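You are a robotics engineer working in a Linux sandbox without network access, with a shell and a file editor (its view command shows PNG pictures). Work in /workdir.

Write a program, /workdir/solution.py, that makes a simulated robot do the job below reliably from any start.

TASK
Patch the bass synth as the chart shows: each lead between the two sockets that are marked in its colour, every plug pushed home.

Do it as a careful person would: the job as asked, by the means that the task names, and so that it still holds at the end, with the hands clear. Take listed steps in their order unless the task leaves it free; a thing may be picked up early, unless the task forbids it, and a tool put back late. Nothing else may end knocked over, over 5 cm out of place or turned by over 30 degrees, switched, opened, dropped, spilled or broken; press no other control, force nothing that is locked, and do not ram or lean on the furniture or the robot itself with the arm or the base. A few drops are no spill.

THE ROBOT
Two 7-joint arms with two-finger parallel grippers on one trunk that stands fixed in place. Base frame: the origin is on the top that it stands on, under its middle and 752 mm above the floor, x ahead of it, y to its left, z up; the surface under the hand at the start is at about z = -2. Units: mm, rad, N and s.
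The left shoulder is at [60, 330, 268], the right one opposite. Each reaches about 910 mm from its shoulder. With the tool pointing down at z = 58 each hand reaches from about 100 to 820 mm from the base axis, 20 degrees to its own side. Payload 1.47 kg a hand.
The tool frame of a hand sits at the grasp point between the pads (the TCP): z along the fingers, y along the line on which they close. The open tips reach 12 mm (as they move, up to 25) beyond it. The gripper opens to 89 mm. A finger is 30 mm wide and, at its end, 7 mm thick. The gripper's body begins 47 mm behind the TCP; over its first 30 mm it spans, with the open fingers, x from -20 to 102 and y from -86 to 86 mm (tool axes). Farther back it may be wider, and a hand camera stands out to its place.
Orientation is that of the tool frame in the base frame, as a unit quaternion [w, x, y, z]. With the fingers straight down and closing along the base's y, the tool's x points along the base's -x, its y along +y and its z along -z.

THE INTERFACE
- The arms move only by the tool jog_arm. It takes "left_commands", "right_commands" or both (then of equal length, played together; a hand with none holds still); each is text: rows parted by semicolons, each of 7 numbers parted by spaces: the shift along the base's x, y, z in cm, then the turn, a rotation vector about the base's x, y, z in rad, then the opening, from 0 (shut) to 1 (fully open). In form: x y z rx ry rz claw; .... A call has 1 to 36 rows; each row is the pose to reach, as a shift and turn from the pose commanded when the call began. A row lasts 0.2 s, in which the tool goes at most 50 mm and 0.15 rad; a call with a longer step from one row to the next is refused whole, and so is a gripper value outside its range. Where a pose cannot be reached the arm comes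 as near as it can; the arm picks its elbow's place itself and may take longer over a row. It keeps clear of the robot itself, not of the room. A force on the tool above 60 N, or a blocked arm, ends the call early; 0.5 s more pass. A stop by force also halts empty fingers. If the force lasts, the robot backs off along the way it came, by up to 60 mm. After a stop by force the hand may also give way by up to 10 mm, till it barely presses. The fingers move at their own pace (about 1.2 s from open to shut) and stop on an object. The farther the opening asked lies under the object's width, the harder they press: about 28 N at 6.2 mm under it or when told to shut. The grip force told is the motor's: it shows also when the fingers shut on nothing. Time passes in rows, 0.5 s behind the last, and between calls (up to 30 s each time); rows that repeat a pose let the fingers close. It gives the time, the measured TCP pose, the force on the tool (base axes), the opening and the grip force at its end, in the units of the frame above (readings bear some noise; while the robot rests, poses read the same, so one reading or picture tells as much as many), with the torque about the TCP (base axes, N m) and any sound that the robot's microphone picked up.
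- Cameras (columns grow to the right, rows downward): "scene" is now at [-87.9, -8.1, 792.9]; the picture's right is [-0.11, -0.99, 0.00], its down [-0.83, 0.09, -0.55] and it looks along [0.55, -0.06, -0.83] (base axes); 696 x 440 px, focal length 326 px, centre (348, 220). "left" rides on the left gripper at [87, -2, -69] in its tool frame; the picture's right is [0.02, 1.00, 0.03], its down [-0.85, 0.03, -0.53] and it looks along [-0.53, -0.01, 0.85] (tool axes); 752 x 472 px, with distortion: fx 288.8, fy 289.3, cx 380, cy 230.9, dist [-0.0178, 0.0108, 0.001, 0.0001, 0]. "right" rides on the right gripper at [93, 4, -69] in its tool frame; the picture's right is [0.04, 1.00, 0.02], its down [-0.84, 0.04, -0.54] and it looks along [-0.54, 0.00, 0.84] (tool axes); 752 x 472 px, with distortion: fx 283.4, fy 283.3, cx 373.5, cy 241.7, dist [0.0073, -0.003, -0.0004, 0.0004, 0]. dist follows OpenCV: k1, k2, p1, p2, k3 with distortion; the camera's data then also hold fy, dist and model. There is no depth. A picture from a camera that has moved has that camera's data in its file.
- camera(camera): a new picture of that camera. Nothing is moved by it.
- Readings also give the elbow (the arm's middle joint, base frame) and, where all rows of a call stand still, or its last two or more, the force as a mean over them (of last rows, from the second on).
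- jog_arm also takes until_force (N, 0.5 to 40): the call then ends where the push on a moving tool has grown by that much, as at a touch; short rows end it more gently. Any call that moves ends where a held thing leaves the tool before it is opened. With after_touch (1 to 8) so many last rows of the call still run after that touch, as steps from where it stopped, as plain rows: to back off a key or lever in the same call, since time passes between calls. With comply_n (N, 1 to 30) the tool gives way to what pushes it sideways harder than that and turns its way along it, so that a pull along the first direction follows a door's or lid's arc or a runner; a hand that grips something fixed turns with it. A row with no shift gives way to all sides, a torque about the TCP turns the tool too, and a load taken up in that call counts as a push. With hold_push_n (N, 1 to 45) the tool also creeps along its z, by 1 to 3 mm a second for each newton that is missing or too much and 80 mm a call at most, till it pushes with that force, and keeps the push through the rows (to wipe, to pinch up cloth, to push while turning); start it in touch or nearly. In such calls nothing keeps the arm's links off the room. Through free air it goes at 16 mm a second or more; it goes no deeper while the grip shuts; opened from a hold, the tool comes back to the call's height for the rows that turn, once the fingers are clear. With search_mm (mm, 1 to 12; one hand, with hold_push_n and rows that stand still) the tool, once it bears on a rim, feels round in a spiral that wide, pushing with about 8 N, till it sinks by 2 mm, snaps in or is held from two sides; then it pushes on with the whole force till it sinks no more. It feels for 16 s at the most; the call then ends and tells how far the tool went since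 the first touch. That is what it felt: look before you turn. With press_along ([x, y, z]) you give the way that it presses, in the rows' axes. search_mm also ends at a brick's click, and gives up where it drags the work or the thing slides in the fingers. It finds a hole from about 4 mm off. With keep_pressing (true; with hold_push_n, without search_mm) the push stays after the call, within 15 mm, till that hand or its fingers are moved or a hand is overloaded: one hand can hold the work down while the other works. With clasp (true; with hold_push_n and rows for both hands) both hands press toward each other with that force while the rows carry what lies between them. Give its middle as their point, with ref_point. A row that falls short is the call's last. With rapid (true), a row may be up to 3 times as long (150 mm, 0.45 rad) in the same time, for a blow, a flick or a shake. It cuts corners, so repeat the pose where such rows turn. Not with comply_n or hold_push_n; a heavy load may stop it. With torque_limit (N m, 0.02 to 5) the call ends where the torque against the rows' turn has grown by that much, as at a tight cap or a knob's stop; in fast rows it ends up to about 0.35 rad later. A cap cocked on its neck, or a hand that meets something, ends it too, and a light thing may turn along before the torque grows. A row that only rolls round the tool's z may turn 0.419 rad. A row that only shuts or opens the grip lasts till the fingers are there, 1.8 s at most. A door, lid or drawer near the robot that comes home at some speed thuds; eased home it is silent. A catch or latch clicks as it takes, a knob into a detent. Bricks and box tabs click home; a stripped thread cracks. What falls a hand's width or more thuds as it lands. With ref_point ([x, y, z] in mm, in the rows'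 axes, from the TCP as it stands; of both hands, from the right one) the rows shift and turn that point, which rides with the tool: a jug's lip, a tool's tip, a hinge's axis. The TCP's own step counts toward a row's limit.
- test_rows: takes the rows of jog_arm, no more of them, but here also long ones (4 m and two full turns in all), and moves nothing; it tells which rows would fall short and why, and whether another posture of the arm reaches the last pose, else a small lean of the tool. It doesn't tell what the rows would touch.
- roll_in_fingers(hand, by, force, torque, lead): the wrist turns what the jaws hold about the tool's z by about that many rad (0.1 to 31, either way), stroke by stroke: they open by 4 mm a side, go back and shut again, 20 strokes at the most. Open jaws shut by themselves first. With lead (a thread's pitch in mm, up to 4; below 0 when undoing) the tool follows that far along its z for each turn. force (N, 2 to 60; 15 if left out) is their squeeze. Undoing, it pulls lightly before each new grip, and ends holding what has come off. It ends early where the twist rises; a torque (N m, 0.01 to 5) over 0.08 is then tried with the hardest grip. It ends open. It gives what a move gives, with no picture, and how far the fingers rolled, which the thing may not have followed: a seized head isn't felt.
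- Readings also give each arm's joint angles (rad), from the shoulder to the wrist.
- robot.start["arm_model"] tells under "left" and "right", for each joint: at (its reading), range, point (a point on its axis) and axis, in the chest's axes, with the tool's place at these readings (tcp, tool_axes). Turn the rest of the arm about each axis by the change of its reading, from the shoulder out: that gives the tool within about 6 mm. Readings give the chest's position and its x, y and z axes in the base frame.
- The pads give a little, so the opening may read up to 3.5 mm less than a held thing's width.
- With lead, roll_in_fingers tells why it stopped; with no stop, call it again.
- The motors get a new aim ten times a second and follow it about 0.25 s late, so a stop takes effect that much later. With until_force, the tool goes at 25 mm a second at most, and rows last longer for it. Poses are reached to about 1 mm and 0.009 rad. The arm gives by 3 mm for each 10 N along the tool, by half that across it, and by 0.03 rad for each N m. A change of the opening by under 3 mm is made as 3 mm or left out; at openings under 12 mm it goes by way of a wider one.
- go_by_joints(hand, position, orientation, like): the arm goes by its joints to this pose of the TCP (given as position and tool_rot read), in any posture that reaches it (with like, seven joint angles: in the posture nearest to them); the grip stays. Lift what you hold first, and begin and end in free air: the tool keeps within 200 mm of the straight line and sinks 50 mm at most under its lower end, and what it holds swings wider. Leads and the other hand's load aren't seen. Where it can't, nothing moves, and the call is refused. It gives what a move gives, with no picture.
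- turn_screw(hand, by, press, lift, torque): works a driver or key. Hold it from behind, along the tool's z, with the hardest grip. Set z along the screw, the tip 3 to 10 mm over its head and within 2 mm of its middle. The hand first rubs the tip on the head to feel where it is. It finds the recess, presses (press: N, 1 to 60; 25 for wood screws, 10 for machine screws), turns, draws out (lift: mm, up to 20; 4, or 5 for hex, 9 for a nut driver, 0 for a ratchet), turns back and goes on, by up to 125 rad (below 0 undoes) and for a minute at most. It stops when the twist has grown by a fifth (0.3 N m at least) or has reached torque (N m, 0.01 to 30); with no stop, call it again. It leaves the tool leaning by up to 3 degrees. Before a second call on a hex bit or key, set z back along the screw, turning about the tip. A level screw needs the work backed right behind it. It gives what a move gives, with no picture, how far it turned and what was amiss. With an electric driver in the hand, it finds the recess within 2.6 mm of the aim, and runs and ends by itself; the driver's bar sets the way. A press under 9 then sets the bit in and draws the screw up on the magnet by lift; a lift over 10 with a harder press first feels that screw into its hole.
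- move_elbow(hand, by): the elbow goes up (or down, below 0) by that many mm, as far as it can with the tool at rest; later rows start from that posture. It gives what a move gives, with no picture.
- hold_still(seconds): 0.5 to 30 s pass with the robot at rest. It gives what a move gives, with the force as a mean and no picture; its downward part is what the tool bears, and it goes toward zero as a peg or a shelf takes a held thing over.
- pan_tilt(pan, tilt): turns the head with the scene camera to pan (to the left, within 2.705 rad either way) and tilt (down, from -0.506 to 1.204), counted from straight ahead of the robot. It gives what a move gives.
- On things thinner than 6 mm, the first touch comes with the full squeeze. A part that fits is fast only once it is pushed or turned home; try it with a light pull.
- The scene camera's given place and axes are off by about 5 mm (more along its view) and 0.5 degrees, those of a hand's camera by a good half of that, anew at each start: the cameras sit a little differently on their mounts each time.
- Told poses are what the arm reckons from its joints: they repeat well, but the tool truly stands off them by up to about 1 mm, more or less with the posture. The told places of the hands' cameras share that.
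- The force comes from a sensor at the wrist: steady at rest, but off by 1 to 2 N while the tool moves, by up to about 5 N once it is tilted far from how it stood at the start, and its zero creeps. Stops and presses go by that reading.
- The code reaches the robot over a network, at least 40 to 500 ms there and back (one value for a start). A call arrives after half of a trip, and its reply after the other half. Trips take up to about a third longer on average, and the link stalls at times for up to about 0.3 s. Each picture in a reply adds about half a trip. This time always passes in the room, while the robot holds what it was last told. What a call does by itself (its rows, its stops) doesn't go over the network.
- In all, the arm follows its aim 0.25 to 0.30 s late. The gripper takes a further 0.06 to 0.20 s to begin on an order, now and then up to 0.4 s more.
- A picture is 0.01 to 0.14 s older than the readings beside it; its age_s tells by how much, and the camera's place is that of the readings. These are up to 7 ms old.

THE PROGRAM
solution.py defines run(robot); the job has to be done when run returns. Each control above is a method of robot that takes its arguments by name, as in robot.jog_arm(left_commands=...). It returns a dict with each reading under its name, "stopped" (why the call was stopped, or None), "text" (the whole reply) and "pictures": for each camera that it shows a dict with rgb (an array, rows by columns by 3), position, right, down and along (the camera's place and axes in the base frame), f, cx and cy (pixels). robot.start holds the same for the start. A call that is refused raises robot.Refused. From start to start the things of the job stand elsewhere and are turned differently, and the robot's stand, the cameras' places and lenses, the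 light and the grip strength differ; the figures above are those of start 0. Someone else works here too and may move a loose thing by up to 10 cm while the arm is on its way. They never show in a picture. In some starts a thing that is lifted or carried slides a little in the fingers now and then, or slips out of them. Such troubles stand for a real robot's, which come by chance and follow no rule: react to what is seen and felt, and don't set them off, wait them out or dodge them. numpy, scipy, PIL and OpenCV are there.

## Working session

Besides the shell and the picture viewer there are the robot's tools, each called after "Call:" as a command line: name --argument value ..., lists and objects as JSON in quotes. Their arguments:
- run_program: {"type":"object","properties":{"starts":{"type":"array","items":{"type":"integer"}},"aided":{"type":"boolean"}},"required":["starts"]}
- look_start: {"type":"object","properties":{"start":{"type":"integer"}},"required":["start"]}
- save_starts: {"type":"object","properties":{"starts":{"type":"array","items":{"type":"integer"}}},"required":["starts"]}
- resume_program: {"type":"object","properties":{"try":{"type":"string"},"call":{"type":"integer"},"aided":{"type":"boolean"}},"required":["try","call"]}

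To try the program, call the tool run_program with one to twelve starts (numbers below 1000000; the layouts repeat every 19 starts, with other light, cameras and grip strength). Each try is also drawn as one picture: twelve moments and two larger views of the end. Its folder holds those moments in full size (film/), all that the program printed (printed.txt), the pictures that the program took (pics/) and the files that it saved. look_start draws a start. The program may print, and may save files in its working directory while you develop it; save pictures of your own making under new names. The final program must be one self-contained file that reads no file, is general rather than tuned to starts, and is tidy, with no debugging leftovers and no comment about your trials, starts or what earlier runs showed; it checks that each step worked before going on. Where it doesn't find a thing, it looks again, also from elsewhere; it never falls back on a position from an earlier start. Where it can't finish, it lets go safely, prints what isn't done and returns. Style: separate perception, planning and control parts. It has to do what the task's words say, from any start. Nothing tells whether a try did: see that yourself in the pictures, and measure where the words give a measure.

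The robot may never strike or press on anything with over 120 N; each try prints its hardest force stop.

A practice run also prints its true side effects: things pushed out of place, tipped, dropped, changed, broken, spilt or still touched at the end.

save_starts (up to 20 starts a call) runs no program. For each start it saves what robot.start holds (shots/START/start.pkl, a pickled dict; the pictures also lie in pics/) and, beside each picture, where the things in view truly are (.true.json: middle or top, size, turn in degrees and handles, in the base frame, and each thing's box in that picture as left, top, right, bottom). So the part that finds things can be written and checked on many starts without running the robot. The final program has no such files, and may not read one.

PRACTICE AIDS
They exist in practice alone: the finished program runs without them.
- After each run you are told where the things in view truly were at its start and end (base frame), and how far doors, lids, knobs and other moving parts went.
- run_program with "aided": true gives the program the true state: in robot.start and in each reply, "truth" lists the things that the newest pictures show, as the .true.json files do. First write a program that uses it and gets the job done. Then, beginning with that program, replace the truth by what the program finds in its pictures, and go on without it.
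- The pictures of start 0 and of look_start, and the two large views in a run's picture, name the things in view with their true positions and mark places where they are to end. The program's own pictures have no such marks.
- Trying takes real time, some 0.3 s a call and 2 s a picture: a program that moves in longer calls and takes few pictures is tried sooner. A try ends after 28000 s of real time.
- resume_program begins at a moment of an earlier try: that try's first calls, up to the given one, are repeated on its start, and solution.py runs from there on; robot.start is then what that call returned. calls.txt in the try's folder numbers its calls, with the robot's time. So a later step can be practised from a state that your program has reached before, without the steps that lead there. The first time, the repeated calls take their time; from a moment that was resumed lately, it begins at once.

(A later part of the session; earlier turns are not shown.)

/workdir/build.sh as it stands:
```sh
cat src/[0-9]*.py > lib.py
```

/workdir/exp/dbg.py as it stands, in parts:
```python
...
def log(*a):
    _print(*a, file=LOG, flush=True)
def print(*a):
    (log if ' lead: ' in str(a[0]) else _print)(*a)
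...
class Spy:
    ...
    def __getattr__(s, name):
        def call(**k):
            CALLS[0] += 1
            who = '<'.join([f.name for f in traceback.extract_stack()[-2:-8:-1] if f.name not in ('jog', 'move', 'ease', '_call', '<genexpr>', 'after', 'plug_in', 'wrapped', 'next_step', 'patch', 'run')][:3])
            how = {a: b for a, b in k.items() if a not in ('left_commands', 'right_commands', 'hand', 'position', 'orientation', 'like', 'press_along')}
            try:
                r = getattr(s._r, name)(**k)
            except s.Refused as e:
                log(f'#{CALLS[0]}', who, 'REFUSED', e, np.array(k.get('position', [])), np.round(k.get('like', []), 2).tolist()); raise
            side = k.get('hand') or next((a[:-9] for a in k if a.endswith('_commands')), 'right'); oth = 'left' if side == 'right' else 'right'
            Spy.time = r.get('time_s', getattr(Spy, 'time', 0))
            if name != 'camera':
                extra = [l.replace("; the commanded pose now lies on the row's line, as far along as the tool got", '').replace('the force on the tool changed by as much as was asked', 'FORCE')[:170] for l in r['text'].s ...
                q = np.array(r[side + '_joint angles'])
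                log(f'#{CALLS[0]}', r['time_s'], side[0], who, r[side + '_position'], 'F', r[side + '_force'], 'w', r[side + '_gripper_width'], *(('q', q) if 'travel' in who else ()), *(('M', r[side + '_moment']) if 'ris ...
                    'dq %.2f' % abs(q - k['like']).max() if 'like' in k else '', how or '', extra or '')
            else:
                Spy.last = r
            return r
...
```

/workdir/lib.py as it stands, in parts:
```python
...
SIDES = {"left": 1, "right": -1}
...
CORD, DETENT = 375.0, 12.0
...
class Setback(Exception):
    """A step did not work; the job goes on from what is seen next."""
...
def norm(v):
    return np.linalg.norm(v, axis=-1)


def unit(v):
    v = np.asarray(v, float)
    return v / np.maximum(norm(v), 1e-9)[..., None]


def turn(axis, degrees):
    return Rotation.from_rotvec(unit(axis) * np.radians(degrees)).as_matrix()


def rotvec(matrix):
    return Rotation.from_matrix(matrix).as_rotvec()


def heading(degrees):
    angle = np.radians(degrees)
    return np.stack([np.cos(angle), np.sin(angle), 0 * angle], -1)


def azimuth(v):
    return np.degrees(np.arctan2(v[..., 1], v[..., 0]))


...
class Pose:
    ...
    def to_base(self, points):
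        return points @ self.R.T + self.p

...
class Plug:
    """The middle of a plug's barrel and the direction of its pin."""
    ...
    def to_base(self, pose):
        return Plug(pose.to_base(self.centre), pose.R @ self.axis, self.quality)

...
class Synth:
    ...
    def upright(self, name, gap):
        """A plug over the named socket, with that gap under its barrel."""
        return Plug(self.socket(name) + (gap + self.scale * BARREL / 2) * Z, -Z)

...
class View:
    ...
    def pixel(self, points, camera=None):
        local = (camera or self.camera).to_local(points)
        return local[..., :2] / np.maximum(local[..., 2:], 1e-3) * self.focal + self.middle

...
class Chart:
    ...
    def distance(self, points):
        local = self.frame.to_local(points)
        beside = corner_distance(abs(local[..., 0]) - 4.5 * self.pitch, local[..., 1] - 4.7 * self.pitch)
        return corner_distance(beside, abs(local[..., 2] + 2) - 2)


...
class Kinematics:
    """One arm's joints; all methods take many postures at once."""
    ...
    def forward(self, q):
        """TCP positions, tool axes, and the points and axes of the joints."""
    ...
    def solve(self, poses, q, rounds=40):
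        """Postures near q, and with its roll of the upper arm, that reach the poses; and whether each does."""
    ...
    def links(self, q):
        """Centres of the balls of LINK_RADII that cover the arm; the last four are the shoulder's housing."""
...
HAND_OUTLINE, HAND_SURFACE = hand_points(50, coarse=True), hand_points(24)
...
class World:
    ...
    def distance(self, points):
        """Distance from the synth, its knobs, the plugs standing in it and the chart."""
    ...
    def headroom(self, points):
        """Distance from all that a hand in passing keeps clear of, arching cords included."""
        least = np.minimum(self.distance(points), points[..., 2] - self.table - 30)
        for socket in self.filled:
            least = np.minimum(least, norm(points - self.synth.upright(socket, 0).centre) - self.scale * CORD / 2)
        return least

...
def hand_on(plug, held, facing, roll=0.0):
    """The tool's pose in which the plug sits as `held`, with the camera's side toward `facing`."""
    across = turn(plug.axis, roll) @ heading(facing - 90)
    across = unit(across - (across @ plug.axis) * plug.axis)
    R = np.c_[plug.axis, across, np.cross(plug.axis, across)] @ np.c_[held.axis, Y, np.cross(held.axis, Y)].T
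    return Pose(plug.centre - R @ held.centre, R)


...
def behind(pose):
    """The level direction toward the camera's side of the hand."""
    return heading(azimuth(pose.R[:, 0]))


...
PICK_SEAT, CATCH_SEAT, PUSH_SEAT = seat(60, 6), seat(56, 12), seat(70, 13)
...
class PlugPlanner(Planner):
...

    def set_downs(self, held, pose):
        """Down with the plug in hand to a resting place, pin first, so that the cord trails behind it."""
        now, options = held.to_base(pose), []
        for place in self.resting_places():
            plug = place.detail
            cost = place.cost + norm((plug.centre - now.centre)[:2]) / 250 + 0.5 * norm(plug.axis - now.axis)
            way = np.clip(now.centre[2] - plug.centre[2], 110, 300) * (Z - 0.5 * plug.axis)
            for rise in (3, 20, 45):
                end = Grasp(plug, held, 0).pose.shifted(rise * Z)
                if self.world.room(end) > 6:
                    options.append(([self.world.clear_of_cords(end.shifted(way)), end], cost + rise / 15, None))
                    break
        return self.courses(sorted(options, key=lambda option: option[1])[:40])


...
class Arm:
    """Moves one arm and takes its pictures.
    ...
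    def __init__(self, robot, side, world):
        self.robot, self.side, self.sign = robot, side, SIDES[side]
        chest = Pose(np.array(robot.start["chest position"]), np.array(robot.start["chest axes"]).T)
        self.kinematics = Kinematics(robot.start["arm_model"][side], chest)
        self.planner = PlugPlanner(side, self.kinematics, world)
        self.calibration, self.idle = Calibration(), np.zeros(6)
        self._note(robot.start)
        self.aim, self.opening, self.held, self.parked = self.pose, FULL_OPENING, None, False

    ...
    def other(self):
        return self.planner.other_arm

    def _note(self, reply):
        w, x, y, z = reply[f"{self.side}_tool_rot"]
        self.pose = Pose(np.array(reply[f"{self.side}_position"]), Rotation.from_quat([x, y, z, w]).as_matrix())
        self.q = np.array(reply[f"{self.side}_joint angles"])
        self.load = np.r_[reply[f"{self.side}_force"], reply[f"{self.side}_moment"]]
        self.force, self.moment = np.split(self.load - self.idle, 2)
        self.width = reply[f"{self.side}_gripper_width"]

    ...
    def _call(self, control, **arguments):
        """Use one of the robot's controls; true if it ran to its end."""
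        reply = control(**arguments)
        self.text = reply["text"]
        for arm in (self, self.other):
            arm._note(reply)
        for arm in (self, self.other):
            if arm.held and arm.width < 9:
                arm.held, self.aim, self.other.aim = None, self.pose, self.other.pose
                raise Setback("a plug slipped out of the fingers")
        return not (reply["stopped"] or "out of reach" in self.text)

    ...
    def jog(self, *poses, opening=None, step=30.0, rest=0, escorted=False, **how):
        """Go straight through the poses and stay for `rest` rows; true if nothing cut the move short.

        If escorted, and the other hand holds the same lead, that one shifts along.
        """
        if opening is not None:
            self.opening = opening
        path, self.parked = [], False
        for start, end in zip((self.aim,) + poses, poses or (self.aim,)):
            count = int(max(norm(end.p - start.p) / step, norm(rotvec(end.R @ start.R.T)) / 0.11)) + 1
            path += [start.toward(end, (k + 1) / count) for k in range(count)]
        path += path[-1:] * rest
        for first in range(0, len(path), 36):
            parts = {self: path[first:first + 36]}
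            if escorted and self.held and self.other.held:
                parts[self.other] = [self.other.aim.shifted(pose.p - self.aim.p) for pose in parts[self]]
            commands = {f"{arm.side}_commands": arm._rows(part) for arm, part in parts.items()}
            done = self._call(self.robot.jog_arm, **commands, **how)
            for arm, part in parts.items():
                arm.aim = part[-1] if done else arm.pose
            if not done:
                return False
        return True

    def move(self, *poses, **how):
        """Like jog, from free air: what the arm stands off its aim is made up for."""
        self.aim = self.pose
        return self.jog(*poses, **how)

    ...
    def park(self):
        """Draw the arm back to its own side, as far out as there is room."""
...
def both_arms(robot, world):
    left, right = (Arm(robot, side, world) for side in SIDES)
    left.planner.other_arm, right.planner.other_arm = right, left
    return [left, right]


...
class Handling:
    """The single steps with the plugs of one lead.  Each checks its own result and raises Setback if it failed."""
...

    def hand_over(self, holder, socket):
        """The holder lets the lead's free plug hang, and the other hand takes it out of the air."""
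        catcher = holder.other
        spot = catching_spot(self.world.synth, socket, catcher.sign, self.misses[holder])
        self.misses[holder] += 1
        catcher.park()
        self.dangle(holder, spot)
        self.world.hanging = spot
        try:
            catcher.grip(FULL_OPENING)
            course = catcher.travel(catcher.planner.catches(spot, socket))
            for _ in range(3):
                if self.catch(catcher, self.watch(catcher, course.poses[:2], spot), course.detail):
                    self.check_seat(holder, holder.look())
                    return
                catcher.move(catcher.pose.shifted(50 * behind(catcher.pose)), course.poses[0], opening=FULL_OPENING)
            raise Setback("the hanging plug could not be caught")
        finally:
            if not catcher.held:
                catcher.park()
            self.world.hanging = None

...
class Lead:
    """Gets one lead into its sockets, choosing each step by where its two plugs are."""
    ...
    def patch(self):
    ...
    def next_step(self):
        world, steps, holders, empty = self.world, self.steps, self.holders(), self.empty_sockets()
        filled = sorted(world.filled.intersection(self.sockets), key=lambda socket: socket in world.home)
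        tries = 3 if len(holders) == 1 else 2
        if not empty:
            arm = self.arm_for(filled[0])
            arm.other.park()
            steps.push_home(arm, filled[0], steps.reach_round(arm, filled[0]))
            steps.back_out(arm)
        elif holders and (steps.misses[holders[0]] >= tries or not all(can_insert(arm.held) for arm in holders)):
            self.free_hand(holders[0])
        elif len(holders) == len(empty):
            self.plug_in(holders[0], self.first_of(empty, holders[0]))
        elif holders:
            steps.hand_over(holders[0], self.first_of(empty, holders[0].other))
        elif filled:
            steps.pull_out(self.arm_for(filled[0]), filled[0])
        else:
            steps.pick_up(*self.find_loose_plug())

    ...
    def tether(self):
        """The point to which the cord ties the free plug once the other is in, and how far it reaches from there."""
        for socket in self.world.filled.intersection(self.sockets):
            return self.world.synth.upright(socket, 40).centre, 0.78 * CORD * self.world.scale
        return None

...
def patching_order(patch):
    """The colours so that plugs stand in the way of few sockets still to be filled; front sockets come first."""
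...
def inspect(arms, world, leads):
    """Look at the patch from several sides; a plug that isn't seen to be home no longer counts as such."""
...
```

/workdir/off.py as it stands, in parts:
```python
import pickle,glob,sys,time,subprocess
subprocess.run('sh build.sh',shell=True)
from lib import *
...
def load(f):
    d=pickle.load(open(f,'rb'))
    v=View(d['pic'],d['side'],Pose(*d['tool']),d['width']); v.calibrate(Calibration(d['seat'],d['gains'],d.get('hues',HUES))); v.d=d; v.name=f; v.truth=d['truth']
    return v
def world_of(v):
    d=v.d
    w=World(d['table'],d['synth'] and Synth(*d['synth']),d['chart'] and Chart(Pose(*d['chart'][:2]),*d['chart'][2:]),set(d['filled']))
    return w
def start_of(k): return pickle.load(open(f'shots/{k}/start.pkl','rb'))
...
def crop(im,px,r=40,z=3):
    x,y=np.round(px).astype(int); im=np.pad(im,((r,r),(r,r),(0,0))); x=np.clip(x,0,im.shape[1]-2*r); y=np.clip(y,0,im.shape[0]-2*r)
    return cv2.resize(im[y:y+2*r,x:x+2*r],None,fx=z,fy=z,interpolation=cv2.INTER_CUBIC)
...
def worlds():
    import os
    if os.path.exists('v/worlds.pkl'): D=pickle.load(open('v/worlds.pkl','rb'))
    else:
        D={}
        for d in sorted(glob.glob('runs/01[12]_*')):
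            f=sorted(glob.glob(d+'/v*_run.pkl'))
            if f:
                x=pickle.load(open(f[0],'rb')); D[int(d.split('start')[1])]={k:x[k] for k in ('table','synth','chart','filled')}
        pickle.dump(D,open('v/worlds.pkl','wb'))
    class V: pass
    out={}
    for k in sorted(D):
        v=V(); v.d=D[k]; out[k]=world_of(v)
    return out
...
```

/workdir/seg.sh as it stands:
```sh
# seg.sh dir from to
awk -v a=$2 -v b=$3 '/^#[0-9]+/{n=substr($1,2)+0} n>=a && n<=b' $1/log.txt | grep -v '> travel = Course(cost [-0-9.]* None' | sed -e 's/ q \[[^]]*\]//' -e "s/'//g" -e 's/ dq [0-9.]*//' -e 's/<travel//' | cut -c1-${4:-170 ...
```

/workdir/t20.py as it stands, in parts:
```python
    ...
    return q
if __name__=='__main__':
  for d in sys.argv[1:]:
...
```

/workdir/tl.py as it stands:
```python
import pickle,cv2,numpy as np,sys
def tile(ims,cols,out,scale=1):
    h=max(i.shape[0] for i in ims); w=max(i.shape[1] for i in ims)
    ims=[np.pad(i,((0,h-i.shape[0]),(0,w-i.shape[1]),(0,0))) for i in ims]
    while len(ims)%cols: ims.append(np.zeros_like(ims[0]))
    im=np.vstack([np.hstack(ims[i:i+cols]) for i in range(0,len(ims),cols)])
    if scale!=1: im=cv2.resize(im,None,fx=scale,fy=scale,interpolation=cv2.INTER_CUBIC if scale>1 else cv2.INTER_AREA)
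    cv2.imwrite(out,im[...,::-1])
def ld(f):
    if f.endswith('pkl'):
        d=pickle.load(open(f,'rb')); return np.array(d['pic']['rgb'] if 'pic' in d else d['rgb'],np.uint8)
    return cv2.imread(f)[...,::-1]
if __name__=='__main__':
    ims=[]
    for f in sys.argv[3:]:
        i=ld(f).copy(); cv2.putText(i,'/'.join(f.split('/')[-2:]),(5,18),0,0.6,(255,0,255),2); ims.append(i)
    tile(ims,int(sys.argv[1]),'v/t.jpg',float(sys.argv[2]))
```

```bash
cd /workdir && cp -r src src_old4 && cat > sim.py <<'E'
"""Kinematic dry run of the whole job with true positions in place of perception."""
import os; os.environ['OMP_NUM_THREADS']=os.environ['OPENBLAS_NUM_THREADS']='1'
from off import *
import lib, traceback, resource
D=pickle.load(open('v/worlds.pkl','rb')); W=worlds()
VERB=os.environ.get('V')
def jac(K,q):
    p,R,pts,ax=K.forward(q[None]); return p[0],R[0],np.concatenate([np.cross(ax[0],p[0]-pts[0])/300,ax[0]],1).T
class Sim:
    class Refused(Exception): pass
    def __init__(s,k,world):
        s.start=start_of(k); s.w=world; s.notes={}; s.calls=0; s.time=0
        chest=Pose(np.array(s.start["chest position"]),np.eye(3))
        s.K={a:Kinematics(s.start['arm_model'][a],chest) for a in SIDES}
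        s.q={a:np.array(s.start[a+'_joint angles']) for a in SIDES}; s.aim={a:s.pose(a) for a in SIDES}; s.width={a:89. for a in SIDES}; s.tag=''
    def pose(s,a): p,R,_=jac(s.K[a],s.q[a]); return Pose(p,R)
    def reply(s,text=''):
        r=dict(text=text,stopped=None); s.calls+=1; s.time+=1
        for a in SIDES:
            P=s.pose(a); x,y,z,w=Rotation.from_matrix(P.R).as_quat()
            r.update({a+'_position':P.p,a+'_tool_rot':[w,x,y,z],a+'_joint angles':s.q[a].copy(),a+'_force':[0,0,0],a+'_moment':[0,0,0],a+'_gripper_width':s.width[a]})
        if VERB: print('  ',s.tag,s.who(4),*[f'{a[0]} {r[a+"_position"].round()} {s.q[a]}' for a in s.moved],text)
        return r
    def who(s,n=1):
        return '<'.join([f.name for f in traceback.extract_stack()[::-1] if f.filename.endswith('lib.py') and f.name not in (('jog','move','ease','_call','<genexpr>')+(('glide','swing','travel') if n==1 else ()))][:n])
    def note(s,key,v,lim):
        if v<lim and v<s.notes.get((s.tag,key),(1e9,))[0]: s.notes[s.tag,key]=(v,s.who())
    def check(s,moved):
        L={a:s.K[a].links(s.q[a][None])[0] for a in SIDES}; P={a:s.pose(a) for a in SIDES}; r=Kinematics.LINK_RADII
        H={a:P[a].to_base(HAND_OUTLINE) for a in SIDES}; R=np.r_[r,np.zeros(len(HAND_OUTLINE[::3]))]
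        A,B=(np.r_[L[a],H[a][::3]] for a in SIDES)
        s.note('arms',(norm(A[:,None]-B)-R[:,None]-R).min(),10)
        for a in moved:
            d=s.w.chart.distance(L[a])-12-r; s.note('housing',d[-4:].min(),-6)
            s.note('link',(s.w.distance(L[a])-r)[:-4].min(),0)
            h=P[a].to_base(HAND_SURFACE[::5]); s.note('hand',min(replace(s.w,filled=set()).distance(h).min(),h[:,2].min()-s.w.table+6),0)
            if s.who() in('park','dangle','hand_over','find_loose_plug','watch','catch','inspect'): s.note('cords',replace(s.w,table=-99).headroom(h).min(),-15)
            arm=s.arms[a]
            if arm.held:
                if a in s.prev: s.wind[a]+=np.degrees(rotvec(P[a].R@s.prev[a].T))[2]
                s.prev[a]=P[a].R
                tied=arm.other.held or s.lead.tether()
                if not tied: s.wind[a]=0
                s.note('wind',-abs(s.wind[a]),-130)
                if arm.other.held: s.note('taut',CORD*s.w.scale+60-norm(P['left'].p-P['right'].p),0)
                elif tied: s.note('tether',0.9*CORD*s.w.scale-norm(P[a].p-s.lead.tether()[0]),-10)
            else: s.prev.pop(a,0); s.wind[a]=0
    def jog_arm(s,until_force=None,**k):
        rows={a:np.array([[float(x) for x in r.split()] for r in k[a+'_commands'].split(';')]) for a in SIDES if a+'_commands' in k}
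        base=dict(s.aim); text=''; s.moved=list(rows)
        for i in range(len(rows[s.moved[0]])):
            for a in rows:
                r=rows[a][i]; g=Pose(base[a].p+10*r[:3],Rotation.from_rotvec(r[3:6]).as_matrix()@base[a].R); q=s.q[a]; K=s.K[a]
                s.time+=max(.2,norm(g.p-s.aim[a].p)/25*bool(until_force))/len(rows)
                for _ in range(12):
                    p,R,J=jac(K,q); e=np.r_[(g.p-p)/300,rotvec(g.R@R.T)]
                    if norm(e)<3e-4: break
                    st=J.T@np.linalg.solve(J@J.T+1e-3*np.eye(6),e); free=~((q+st>K.high-.03)|(q+st<K.low+.03))
                    if not free.all(): J=J*free; st=J.T@np.linalg.solve(J@J.T+1e-2*np.eye(6),e)
                    q=np.clip(q+st/max(1,abs(st).max()/.2),K.low+.03,K.high-.03)
                s.q[a]=q; s.aim[a]=g; s.width[a]=max(r[6]*89,14*s.w.scale)
                if norm(e)>.02: text='out of reach'; s.note('reach',-norm(e)*300,0)
            if i%2==0 or i==len(rows[a])-1: s.check(rows)
            if text:
                s.aim={a:s.pose(a) for a in SIDES}; break
        return s.reply(text)
    def go_by_joints(s,hand,position,orientation,like):
        w,x,y,z=orientation; g=Pose(np.array(position),Rotation.from_quat([x,y,z,w]).as_matrix()); q=np.array(like); s.moved=[hand]
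        for _ in range(8):
            p,R,J=jac(s.K[hand],q); q=q+J.T@np.linalg.solve(J@J.T+1e-3*np.eye(6),np.r_[(g.p-p)/300,rotvec(g.R@R.T)])
        s.time+=abs(q-s.q[hand]).max()
        for x in np.linspace(s.q[hand],q,2+int(abs(q-s.q[hand]).max()/.15)): s.q[hand]=x; s.check([hand])
        s.aim[hand]=s.pose(hand); return s.reply()
class Finder:
    def __init__(s,*a,**k): pass
    def lying(s): return list(S.plugs[S.lead.colour])
    def again(s,p): return p
    def hanging(s,spot):
        if not hasattr(S,'hang') or norm(S.hang[0]-spot)>0: S.hang=(spot,Plug(spot+rng.normal(0,[9,9,12])+[6,0,3],unit(rng.normal(0,[.05,.05,0])-Z),.9))
        return S.hang[1]
    def ranged(s,p): return replace(p,quality=.9)
    def shifted(s,p,*a): return replace(p,quality=.9)
class NoView:
    camera=Pose(np.zeros(3),np.eye(3))
lib.PlugFinder=Finder; lib.finger_room=lambda v,p:(28,0.); Arm.look=lambda s:NoView
Handling.follow_synth=lambda s,*v:True
def push_home(s,arm,socket,facing):
    arm.move(hand_on(s.world.synth.upright(socket,0),PUSH_SEAT,facing)); s.world.home.add(socket)
Handling.push_home=push_home; Handling.gap_under=lambda s,v,k:0.
def feel(s,arm,t):
    arm.move(t)
    if rng.random()<FAIL: raise Setback('(forced)')
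Handling.feel_for_hole=feel
Handling.sink=staticmethod(lambda arm,m,h:arm.move(arm.pose.shifted((h-arm.pose.p[2])*Z)))
_watch=Handling.watch
def watch(s,*a):
    if rng.random()<FAIL: raise Setback('(forced)')
    return _watch(s,*a)
Handling.watch=watch
Arm.press=lambda s,h,f,st:s.move(s.pose.shifted((max(h-s.pose.p[2],-10))*Z))
_let=Handling.let_go
def let_go(s,arm):
    if S.who()=='set_down':
        p=arm.held.to_base(arm.pose); S.plugs[s.colour]=[Plug(np.r_[p.centre[:2],s.world.table+7*s.world.scale],heading(azimuth(p.axis)+rng.normal(0,8)),.95)]; S.note('setdown',-1,0)
    _let(s,arm)
Handling.let_go=let_go
FAIL=float(os.environ.get('F',0))
def trial(n):
    global S,rng
    k=n%19; rng=np.random.default_rng(n); w=replace(W[k],filled=set(),home=set(),loose={}); P=dict(D[k]['plugs'])
    P['purple']=[(o+np.mean([x[0] for x in P['orange']],0)-np.mean([x[0] for x in P['blue']],0),a) for o,a in P['orange']]
    T=turn(Z,rng.normal(0,4)*(n>18)); sh=rng.normal(0,[12,20,0])*(n>18); o=w.synth.origin
    w.synth=Synth(o+sh,azimuth(T@heading(w.synth.yaw)),w.scale)
    S=Sim(k,w); S.prev={}; S.wind={a:0 for a in SIDES}
    S.plugs={c:[Plug(np.r_[(o+sh+T@(p-o))[:2],w.table+7*w.scale],heading(azimuth(T@a)+rng.normal(0,8)*(n>18)),rng.uniform(.85,.97)) for p,a in v] for c,v in P.items()}
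    w.loose={c:np.array([p.centre-t*p.axis for p in v for t in range(-30,190,10)]) for c,v in S.plugs.items()}
    arms=both_arms(S,w); S.arms={a.side:a for a in arms}; out=[]
    lib.print=lambda x:out.append(x.replace(' lead: ',':')+'@'+[f.name for f in traceback.extract_tb(sys.exc_info()[2]) if f.name!='travel'][-1]) if 'forced' not in x else None
    leads=[Lead(arms,w,None,c) for c in patching_order(w.chart.patch)]; S.lead=leads[0]
    t=time.time()
    for a in sorted(arms,key=lambda a:-a.sign*a.pose.p[1]): a.park()
    for S.lead in leads:
        S.tag=S.lead.colour[0]; S.lead.patch()
    S.tag='end'; inspect(arms,w,leads)
    for a in arms: a.park()
    print(n,'OK' if all(l.done for l in leads) else 'FAILED',f'{S.calls}c {S.time:.0f}s cpu{time.time()-t:.0f} {resource.getrusage(0).ru_maxrss//1024}MB',*[f'{t}:{key}={v:.0f}@{who}' for (t,key),(v,who) in S.notes.items()],*[f'[{x}]x{out.count(x)}' for x in dict.fromkeys(out)],flush=True)
if __name__=='__main__':
    for n in map(int,sys.argv[1:]): trial(n)
E
time python3 sim.py 8
```

```text
8 OK 343c 1611s cpu24 174MB p:wind=-145@insert o:housing=-14@set_down o:setdown=-1@set_down o:arms=-19@rise o:reach=-6@insert o:wind=-189@insert b:setdown=-1@set_down b:housing=-18@insert r:housing=-14@park [purple:the right arm found no way@hand_over]x1 [orange:the right arm found no way@hand_over]x4 [blue:the right arm found no way@hand_over]x3
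real	0m24.485s
user	0m24.210s
sys	0m0.261s
```

```bash
cd /workdir && cat > simall.sh <<'E'
# simall.sh from to
sh build.sh; export NOBUILD=1
python3 sim.py $(seq $1 2 $2) > v/s1.txt 2>&1 & python3 sim.py $(seq $(($1+1)) 2 $2) > v/s2.txt 2>&1; wait
sort -n v/s1.txt v/s2.txt | sed 's/the right arm found no way/R-noway/g; s/the left arm found no way/L-noway/g' | cut -c1-${3:-330}
E
sed -i "s/^subprocess.run('sh build.sh',shell=True)/import os\nif not os.environ.get('NOBUILD'): subprocess.run('sh build.sh',shell=True)/" off.py; time sh simall.sh 0 18
```

```text
0 OK 275c 1038s cpu11 127MB
1 OK 280c 1107s cpu13 134MB p:hand=-15@insert p:wind=-137@insert o:arms=-11@rise b:arms=-34@rise [blue:R-noway@hand_over]x1
2 OK 303c 1119s cpu13 130MB y:setdown=-1@set_down r:setdown=-1@set_down
3 OK 274c 1061s cpu16 137MB y:link=-40@insert end:cords=-79@park
4 OK 293c 1144s cpu15 140MB y:hand=-1@pick_up y:setdown=-1@set_down b:hand=-15@insert
5 OK 275c 1054s cpu13 137MB
6 OK 284c 1122s cpu21 140MB p:housing=-20@find_loose_plug p:wind=-131@insert o:housing=-20@find_loose_plug b:housing=-20@insert r:housing=-13@park
7 OK 277c 1079s cpu12 137MB
8 OK 343c 1611s cpu28 177MB p:wind=-145@insert o:housing=-14@set_down o:setdown=-1@set_down o:arms=-19@rise o:reach=-6@insert o:wind=-189@insert b:setdown=-1@set_down b:housing=-18@insert r:housing=-14@park [purple:R-noway@hand_over]x1 [orange:R-noway@hand_over]x4 [blue:R-noway@hand_over]x3
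9 OK 271c 1038s cpu14 145MB
10 OK 274c 1047s cpu15 177MB
11 OK 273c 1033s cpu17 145MB
12 OK 289c 1160s cpu19 177MB g:link=-5@insert g:hand=-4@insert [red:R-noway@insert]x2
13 OK 273c 1003s cpu13 145MB
14 OK 276c 1094s cpu17 177MB g:link=-68@insert g:hand=-23@insert b:cords=-71@find_loose_plug r:link=-35@insert r:hand=-2@insert r:tether=-18@insert r:wind=-141@insert
15 OK 273c 1026s cpu15 145MB
16 OK 268c 1016s cpu16 177MB y:housing=-7@rise r:housing=-10@find_loose_plug
17 OK 284c 1087s cpu14 145MB y:setdown=-1@set_down
18 OK 275c 1071s cpu12 177MB
real	2m48.047s
user	4m50.532s
sys	0m1.685s
```

```bash
cd /workdir && cat > t21.py <<'E'
from off import *
import re
R=[]
for d in sorted(glob.glob('runs/01[67]_*')):
    L=open(d+'/log.txt').read().split('\n'); hang=None; seen=set()
    for l in L:
        if l.startswith('====='): col=l.split()[1]
        m=re.match(r'   > hanging .* = Plug\(\[(.*?)\] (\[.*?\])',l)
        if m: hang=np.array(m.group(1).split(),float),np.array(eval(m.group(2)))
        m=re.match(r'   pic (v\d+_watch)',l)
        if m: wv=m.group(1)
        m=re.match(r'   pic (v\d+_catch)',l)
        if m and hang and col not in seen:
            seen.add(col)
            x=pickle.load(open(f'{d}/{m.group(1)}.pkl','rb')); y=pickle.load(open(f'{d}/{wv}.pkl','rb')); P=Pose(*x['tool']); b=behind(P)
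            t=[[np.array(t['centre']) for t in z['truth'] or [] if 'plug' in t['name'] and norm(t['centre']-P.p)<70] for z in (y,x)]
            R.append((np.degrees(hang[1]@b),np.degrees(hang[1]@P.R[:,1]),np.degrees(np.arccos(-P.R[2,2])),(t[0][0]-t[1][0])@b if t[0] and t[1] else np.nan,col[0]))
for r in sorted(R): print('%.0f:%.0f%s'%(r[0],r[3],r[4]),end=' ')
E
python3 t21.py
```

```text
-10:0b -6:0g -6:nanp -6:0b -6:nanp -6:nanp -5:nanp -5:0b -5:0b -5:nanp -5:nanp -4:0b -4:nanp -4:nanp -4:nanp -4:nanp -4:nanp -4:nanp -3:0b -3:nanp -3:0g -3:0b -3:-1b -3:0b -3:0b -3:0o -3:0b -3:nanp -3:nanp -3:0b -3:nanp -3:0o -2:0b -2:0o -2:0b -2:0g -2:0o -2:0b -2:0g -2:0g -1:0o -1:0o -1:0o -1:0g -1:0o -1:-0o -1:0g -1:0o -1:-1o -1:0r -1:0o -0:0o -0:0r 0:0r 0:0o 0:0g 1:0g 1:0g 1:0r 1:0g 1:0r 2:0g 2:0g 2:0r 2:0r 3:0r 3:0g 3:0o 3:0o 3:0r 3:0r 4:2r 4:3y 4:0y 4:0y 4:0r 4:2r 4:0y 4:4g 5:4y 5:6y 5:5y 5:5y 5:7y 5:4y 6:5g 6:7r 6:6y 6:5r 6:16y 6:11y 6:13y 6:4y 6:7y 7:9r 
```

```bash
cd /workdir && sh seg.sh runs/017_start198 510 536 150 | grep -v "pic v"; python3 tl.py 3 0.8 runs/017_start198/v05{2*_take_hold,34_push_home}.pkl runs/017_start198/v0{794_ease,956_push_home}.pkl runs/017_start202/v0{131,197}_push_home.pkl && echo ok
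```

```text
#510 1032.9 l insert [424.7, 78.6, 126.8] F [-0.5, -0.2, -0.4] w 13.2  {until_force: 4.0} 
#511 1034.6 l feel_for_hole<insert [426.8, 78.6, 121.9] F [-0.5, -0.1, -0.5] w 13.2   
#512 1035.8 l press<feel_for_hole<insert [426.9, 78.4, 121.0] F [-0.4, -0.2, -0.7] w 13.2   
#513 1037.1 l press<feel_for_hole<insert [426.8, 78.5, 118.8] F [-0.8, -0.1, -0.3] w 13.2   
#514 1038.4 l press<feel_for_hole<insert [426.9, 78.6, 116.7] F [-0.7, -0.1, -0.4] w 13.2   
#515 1039.7 l press<feel_for_hole<insert [426.8, 78.4, 115.6] F [-0.4, -0.2, -0.3] w 13.2   
#516 1040.9 l press<feel_for_hole<insert [426.7, 78.2, 113.3] F [-0.5, -0.3, -0.2] w 13.2   
#517 1042.2 l press<sink<insert [428.6, 77.5, 112.1] F [0.4, 0.6, 4.3] w 13.2 M [0.1, -0.21, 0.06]   
#518 1043.5 l press<sink<insert [430.3, 77.0, 110.8] F [2.6, 0.0, 8.1] w 13.2 M [0.1, -0.26, 0.07]   
#519 1044.8 l press<sink<insert [432.1, 77.0, 109.3] F [3.7, 0.0, 9.2] w 13.2 M [0.06, -0.35, 0.06]   
#520 1046.0 l press<sink<insert [430.2, 77.4, 102.1] F [0.4, 0.5, 3.5] w 13.5 M [0.07, -0.17, 0.05]   
#521 1047.1 l insert [430.2, 77.4, 102.1] F [-0.6, 0.9, 2.3] w 13.2   
#522 1048.5 l grip<let_go<insert [430.8, 76.8, 101.5] F [-0.5, -0.2, -0.3] w 21.2   
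#523 1050.2 l take_hold<push_home [443.6, 76.7, 103.1] F [-0.8, -0.1, -0.4] w 21.2   
   > shifted [-4.5  0.6] q0.52
   > gap_under  [0 1] = None
#525 1052.3 l grip<take_hold<push_home [444.0, 75.9, 103.4] F [-0.7, -0.1, -0.4] w 13.2   
#526 1053.5 l press<push_home [444.3, 76.1, 102.5] F [-0.2, 0.1, 3.1] w 13.2   
#527 1054.9 l press<push_home [445.6, 75.7, 99.3] F [1.0, -0.2, 3.3] w 13.2   
#528 1056.2 l press<push_home [446.3, 75.8, 96.5] F [1.6, -0.1, 4.3] w 13.2   
#529 1057.5 l press<push_home [447.5, 75.7, 93.2] F [2.0, 0.4, 4.3] w 13.2   
#530 1058.8 l press<push_home [447.7, 75.3, 89.5] F [1.5, 0.2, 4.4] w 13.2   
#531 1060.1 l press<push_home [448.3, 75.2, 87.7] F [-0.1, -0.1, 8.0] w 13.2   
#532 1061.3 l push_home [448.4, 75.3, 87.8] F [-0.3, 0.1, 0.1] w 13.2   
#533 1062.6 l grip<let_go<push_home [448.4, 75.2, 87.9] F [-0.2, -0.4, -0.1] w 21.2   
   > shifted [-10.3   0.5] q0.47
   > gap_under  [0 1] = None
#535 1064.9 l back_out [428.3, 78.1, 96.1] F [-0.2, 0.0, -0.5] w 21.2  {until_force: 4.0} 
#536 1073.0 l rise [365.8, 87.7, 264.1] F [-0.3, -0.2, -0.8] w 21.2 M [0.04, -0.1, 0.02]  {until_force: 4.0} 
===== green
ok
```

View /workdir/v/t.jpg

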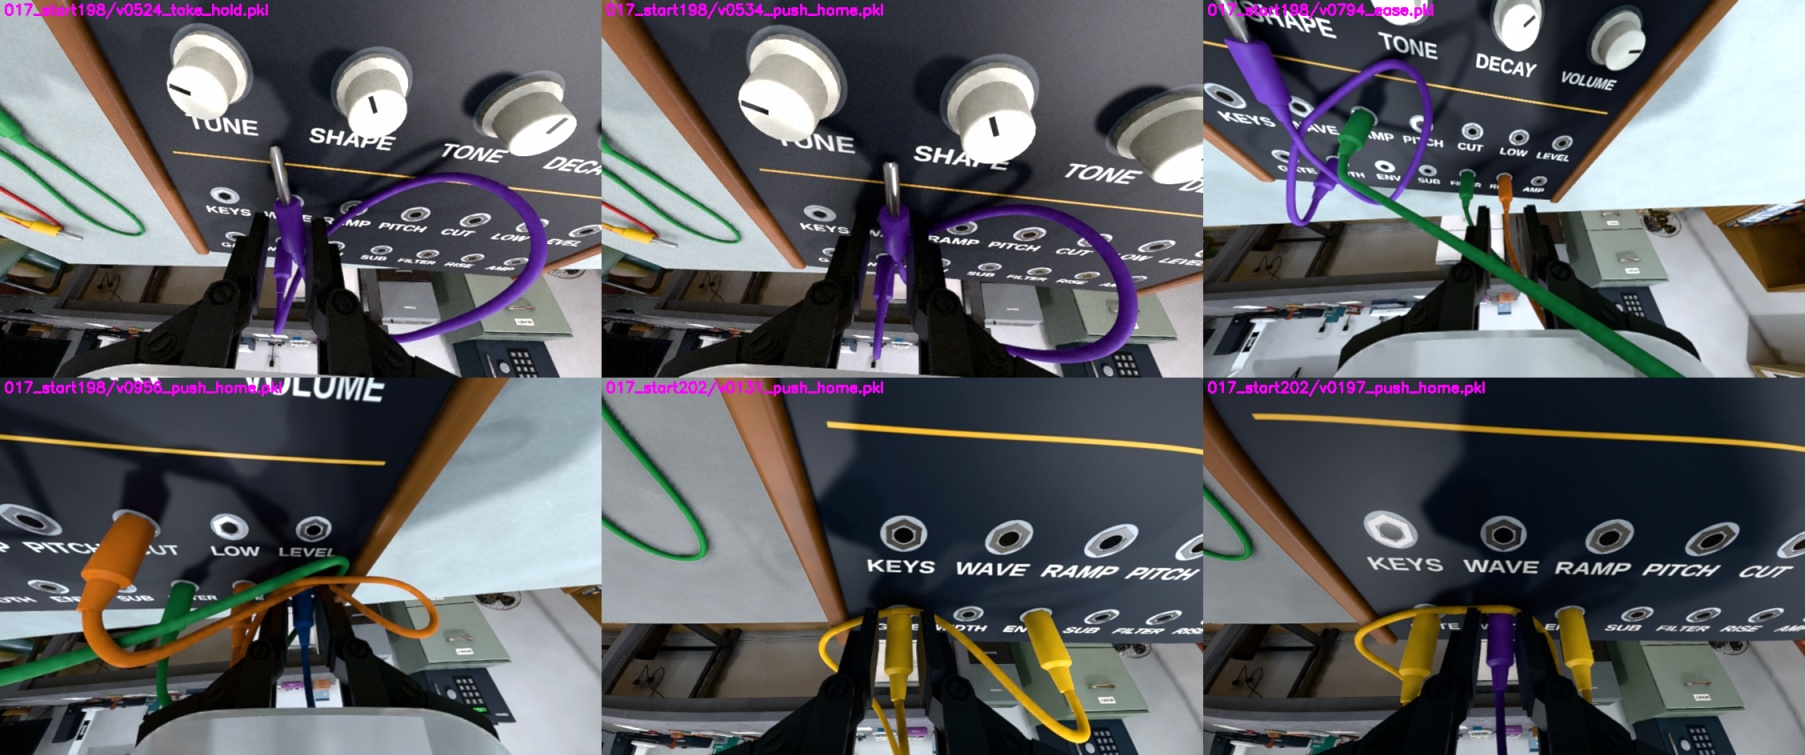

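```bash
cd /workdir && cat > t22.py <<'E'
from off import *
ims=[]
for d in sys.argv[2:]:
    fs=sorted(glob.glob(d+'/v*_inspect.pkl'))
    for i in eval(sys.argv[1]):
        v=load(fs[i]); w=world_of(v); im=crop(v.rgb,v.pixel(w.synth.origin+60*Z),230,1)[60:-60]; cv2.putText(im,d[-3:],(5,18),0,.6,(255,0,255),2); ims.append(im)
tile(ims,4,'v/t.jpg')
E
python3 t22.py 0,2 runs/017_start{191,202,203,205,206,207} && echo ok
```

```text
ok
```

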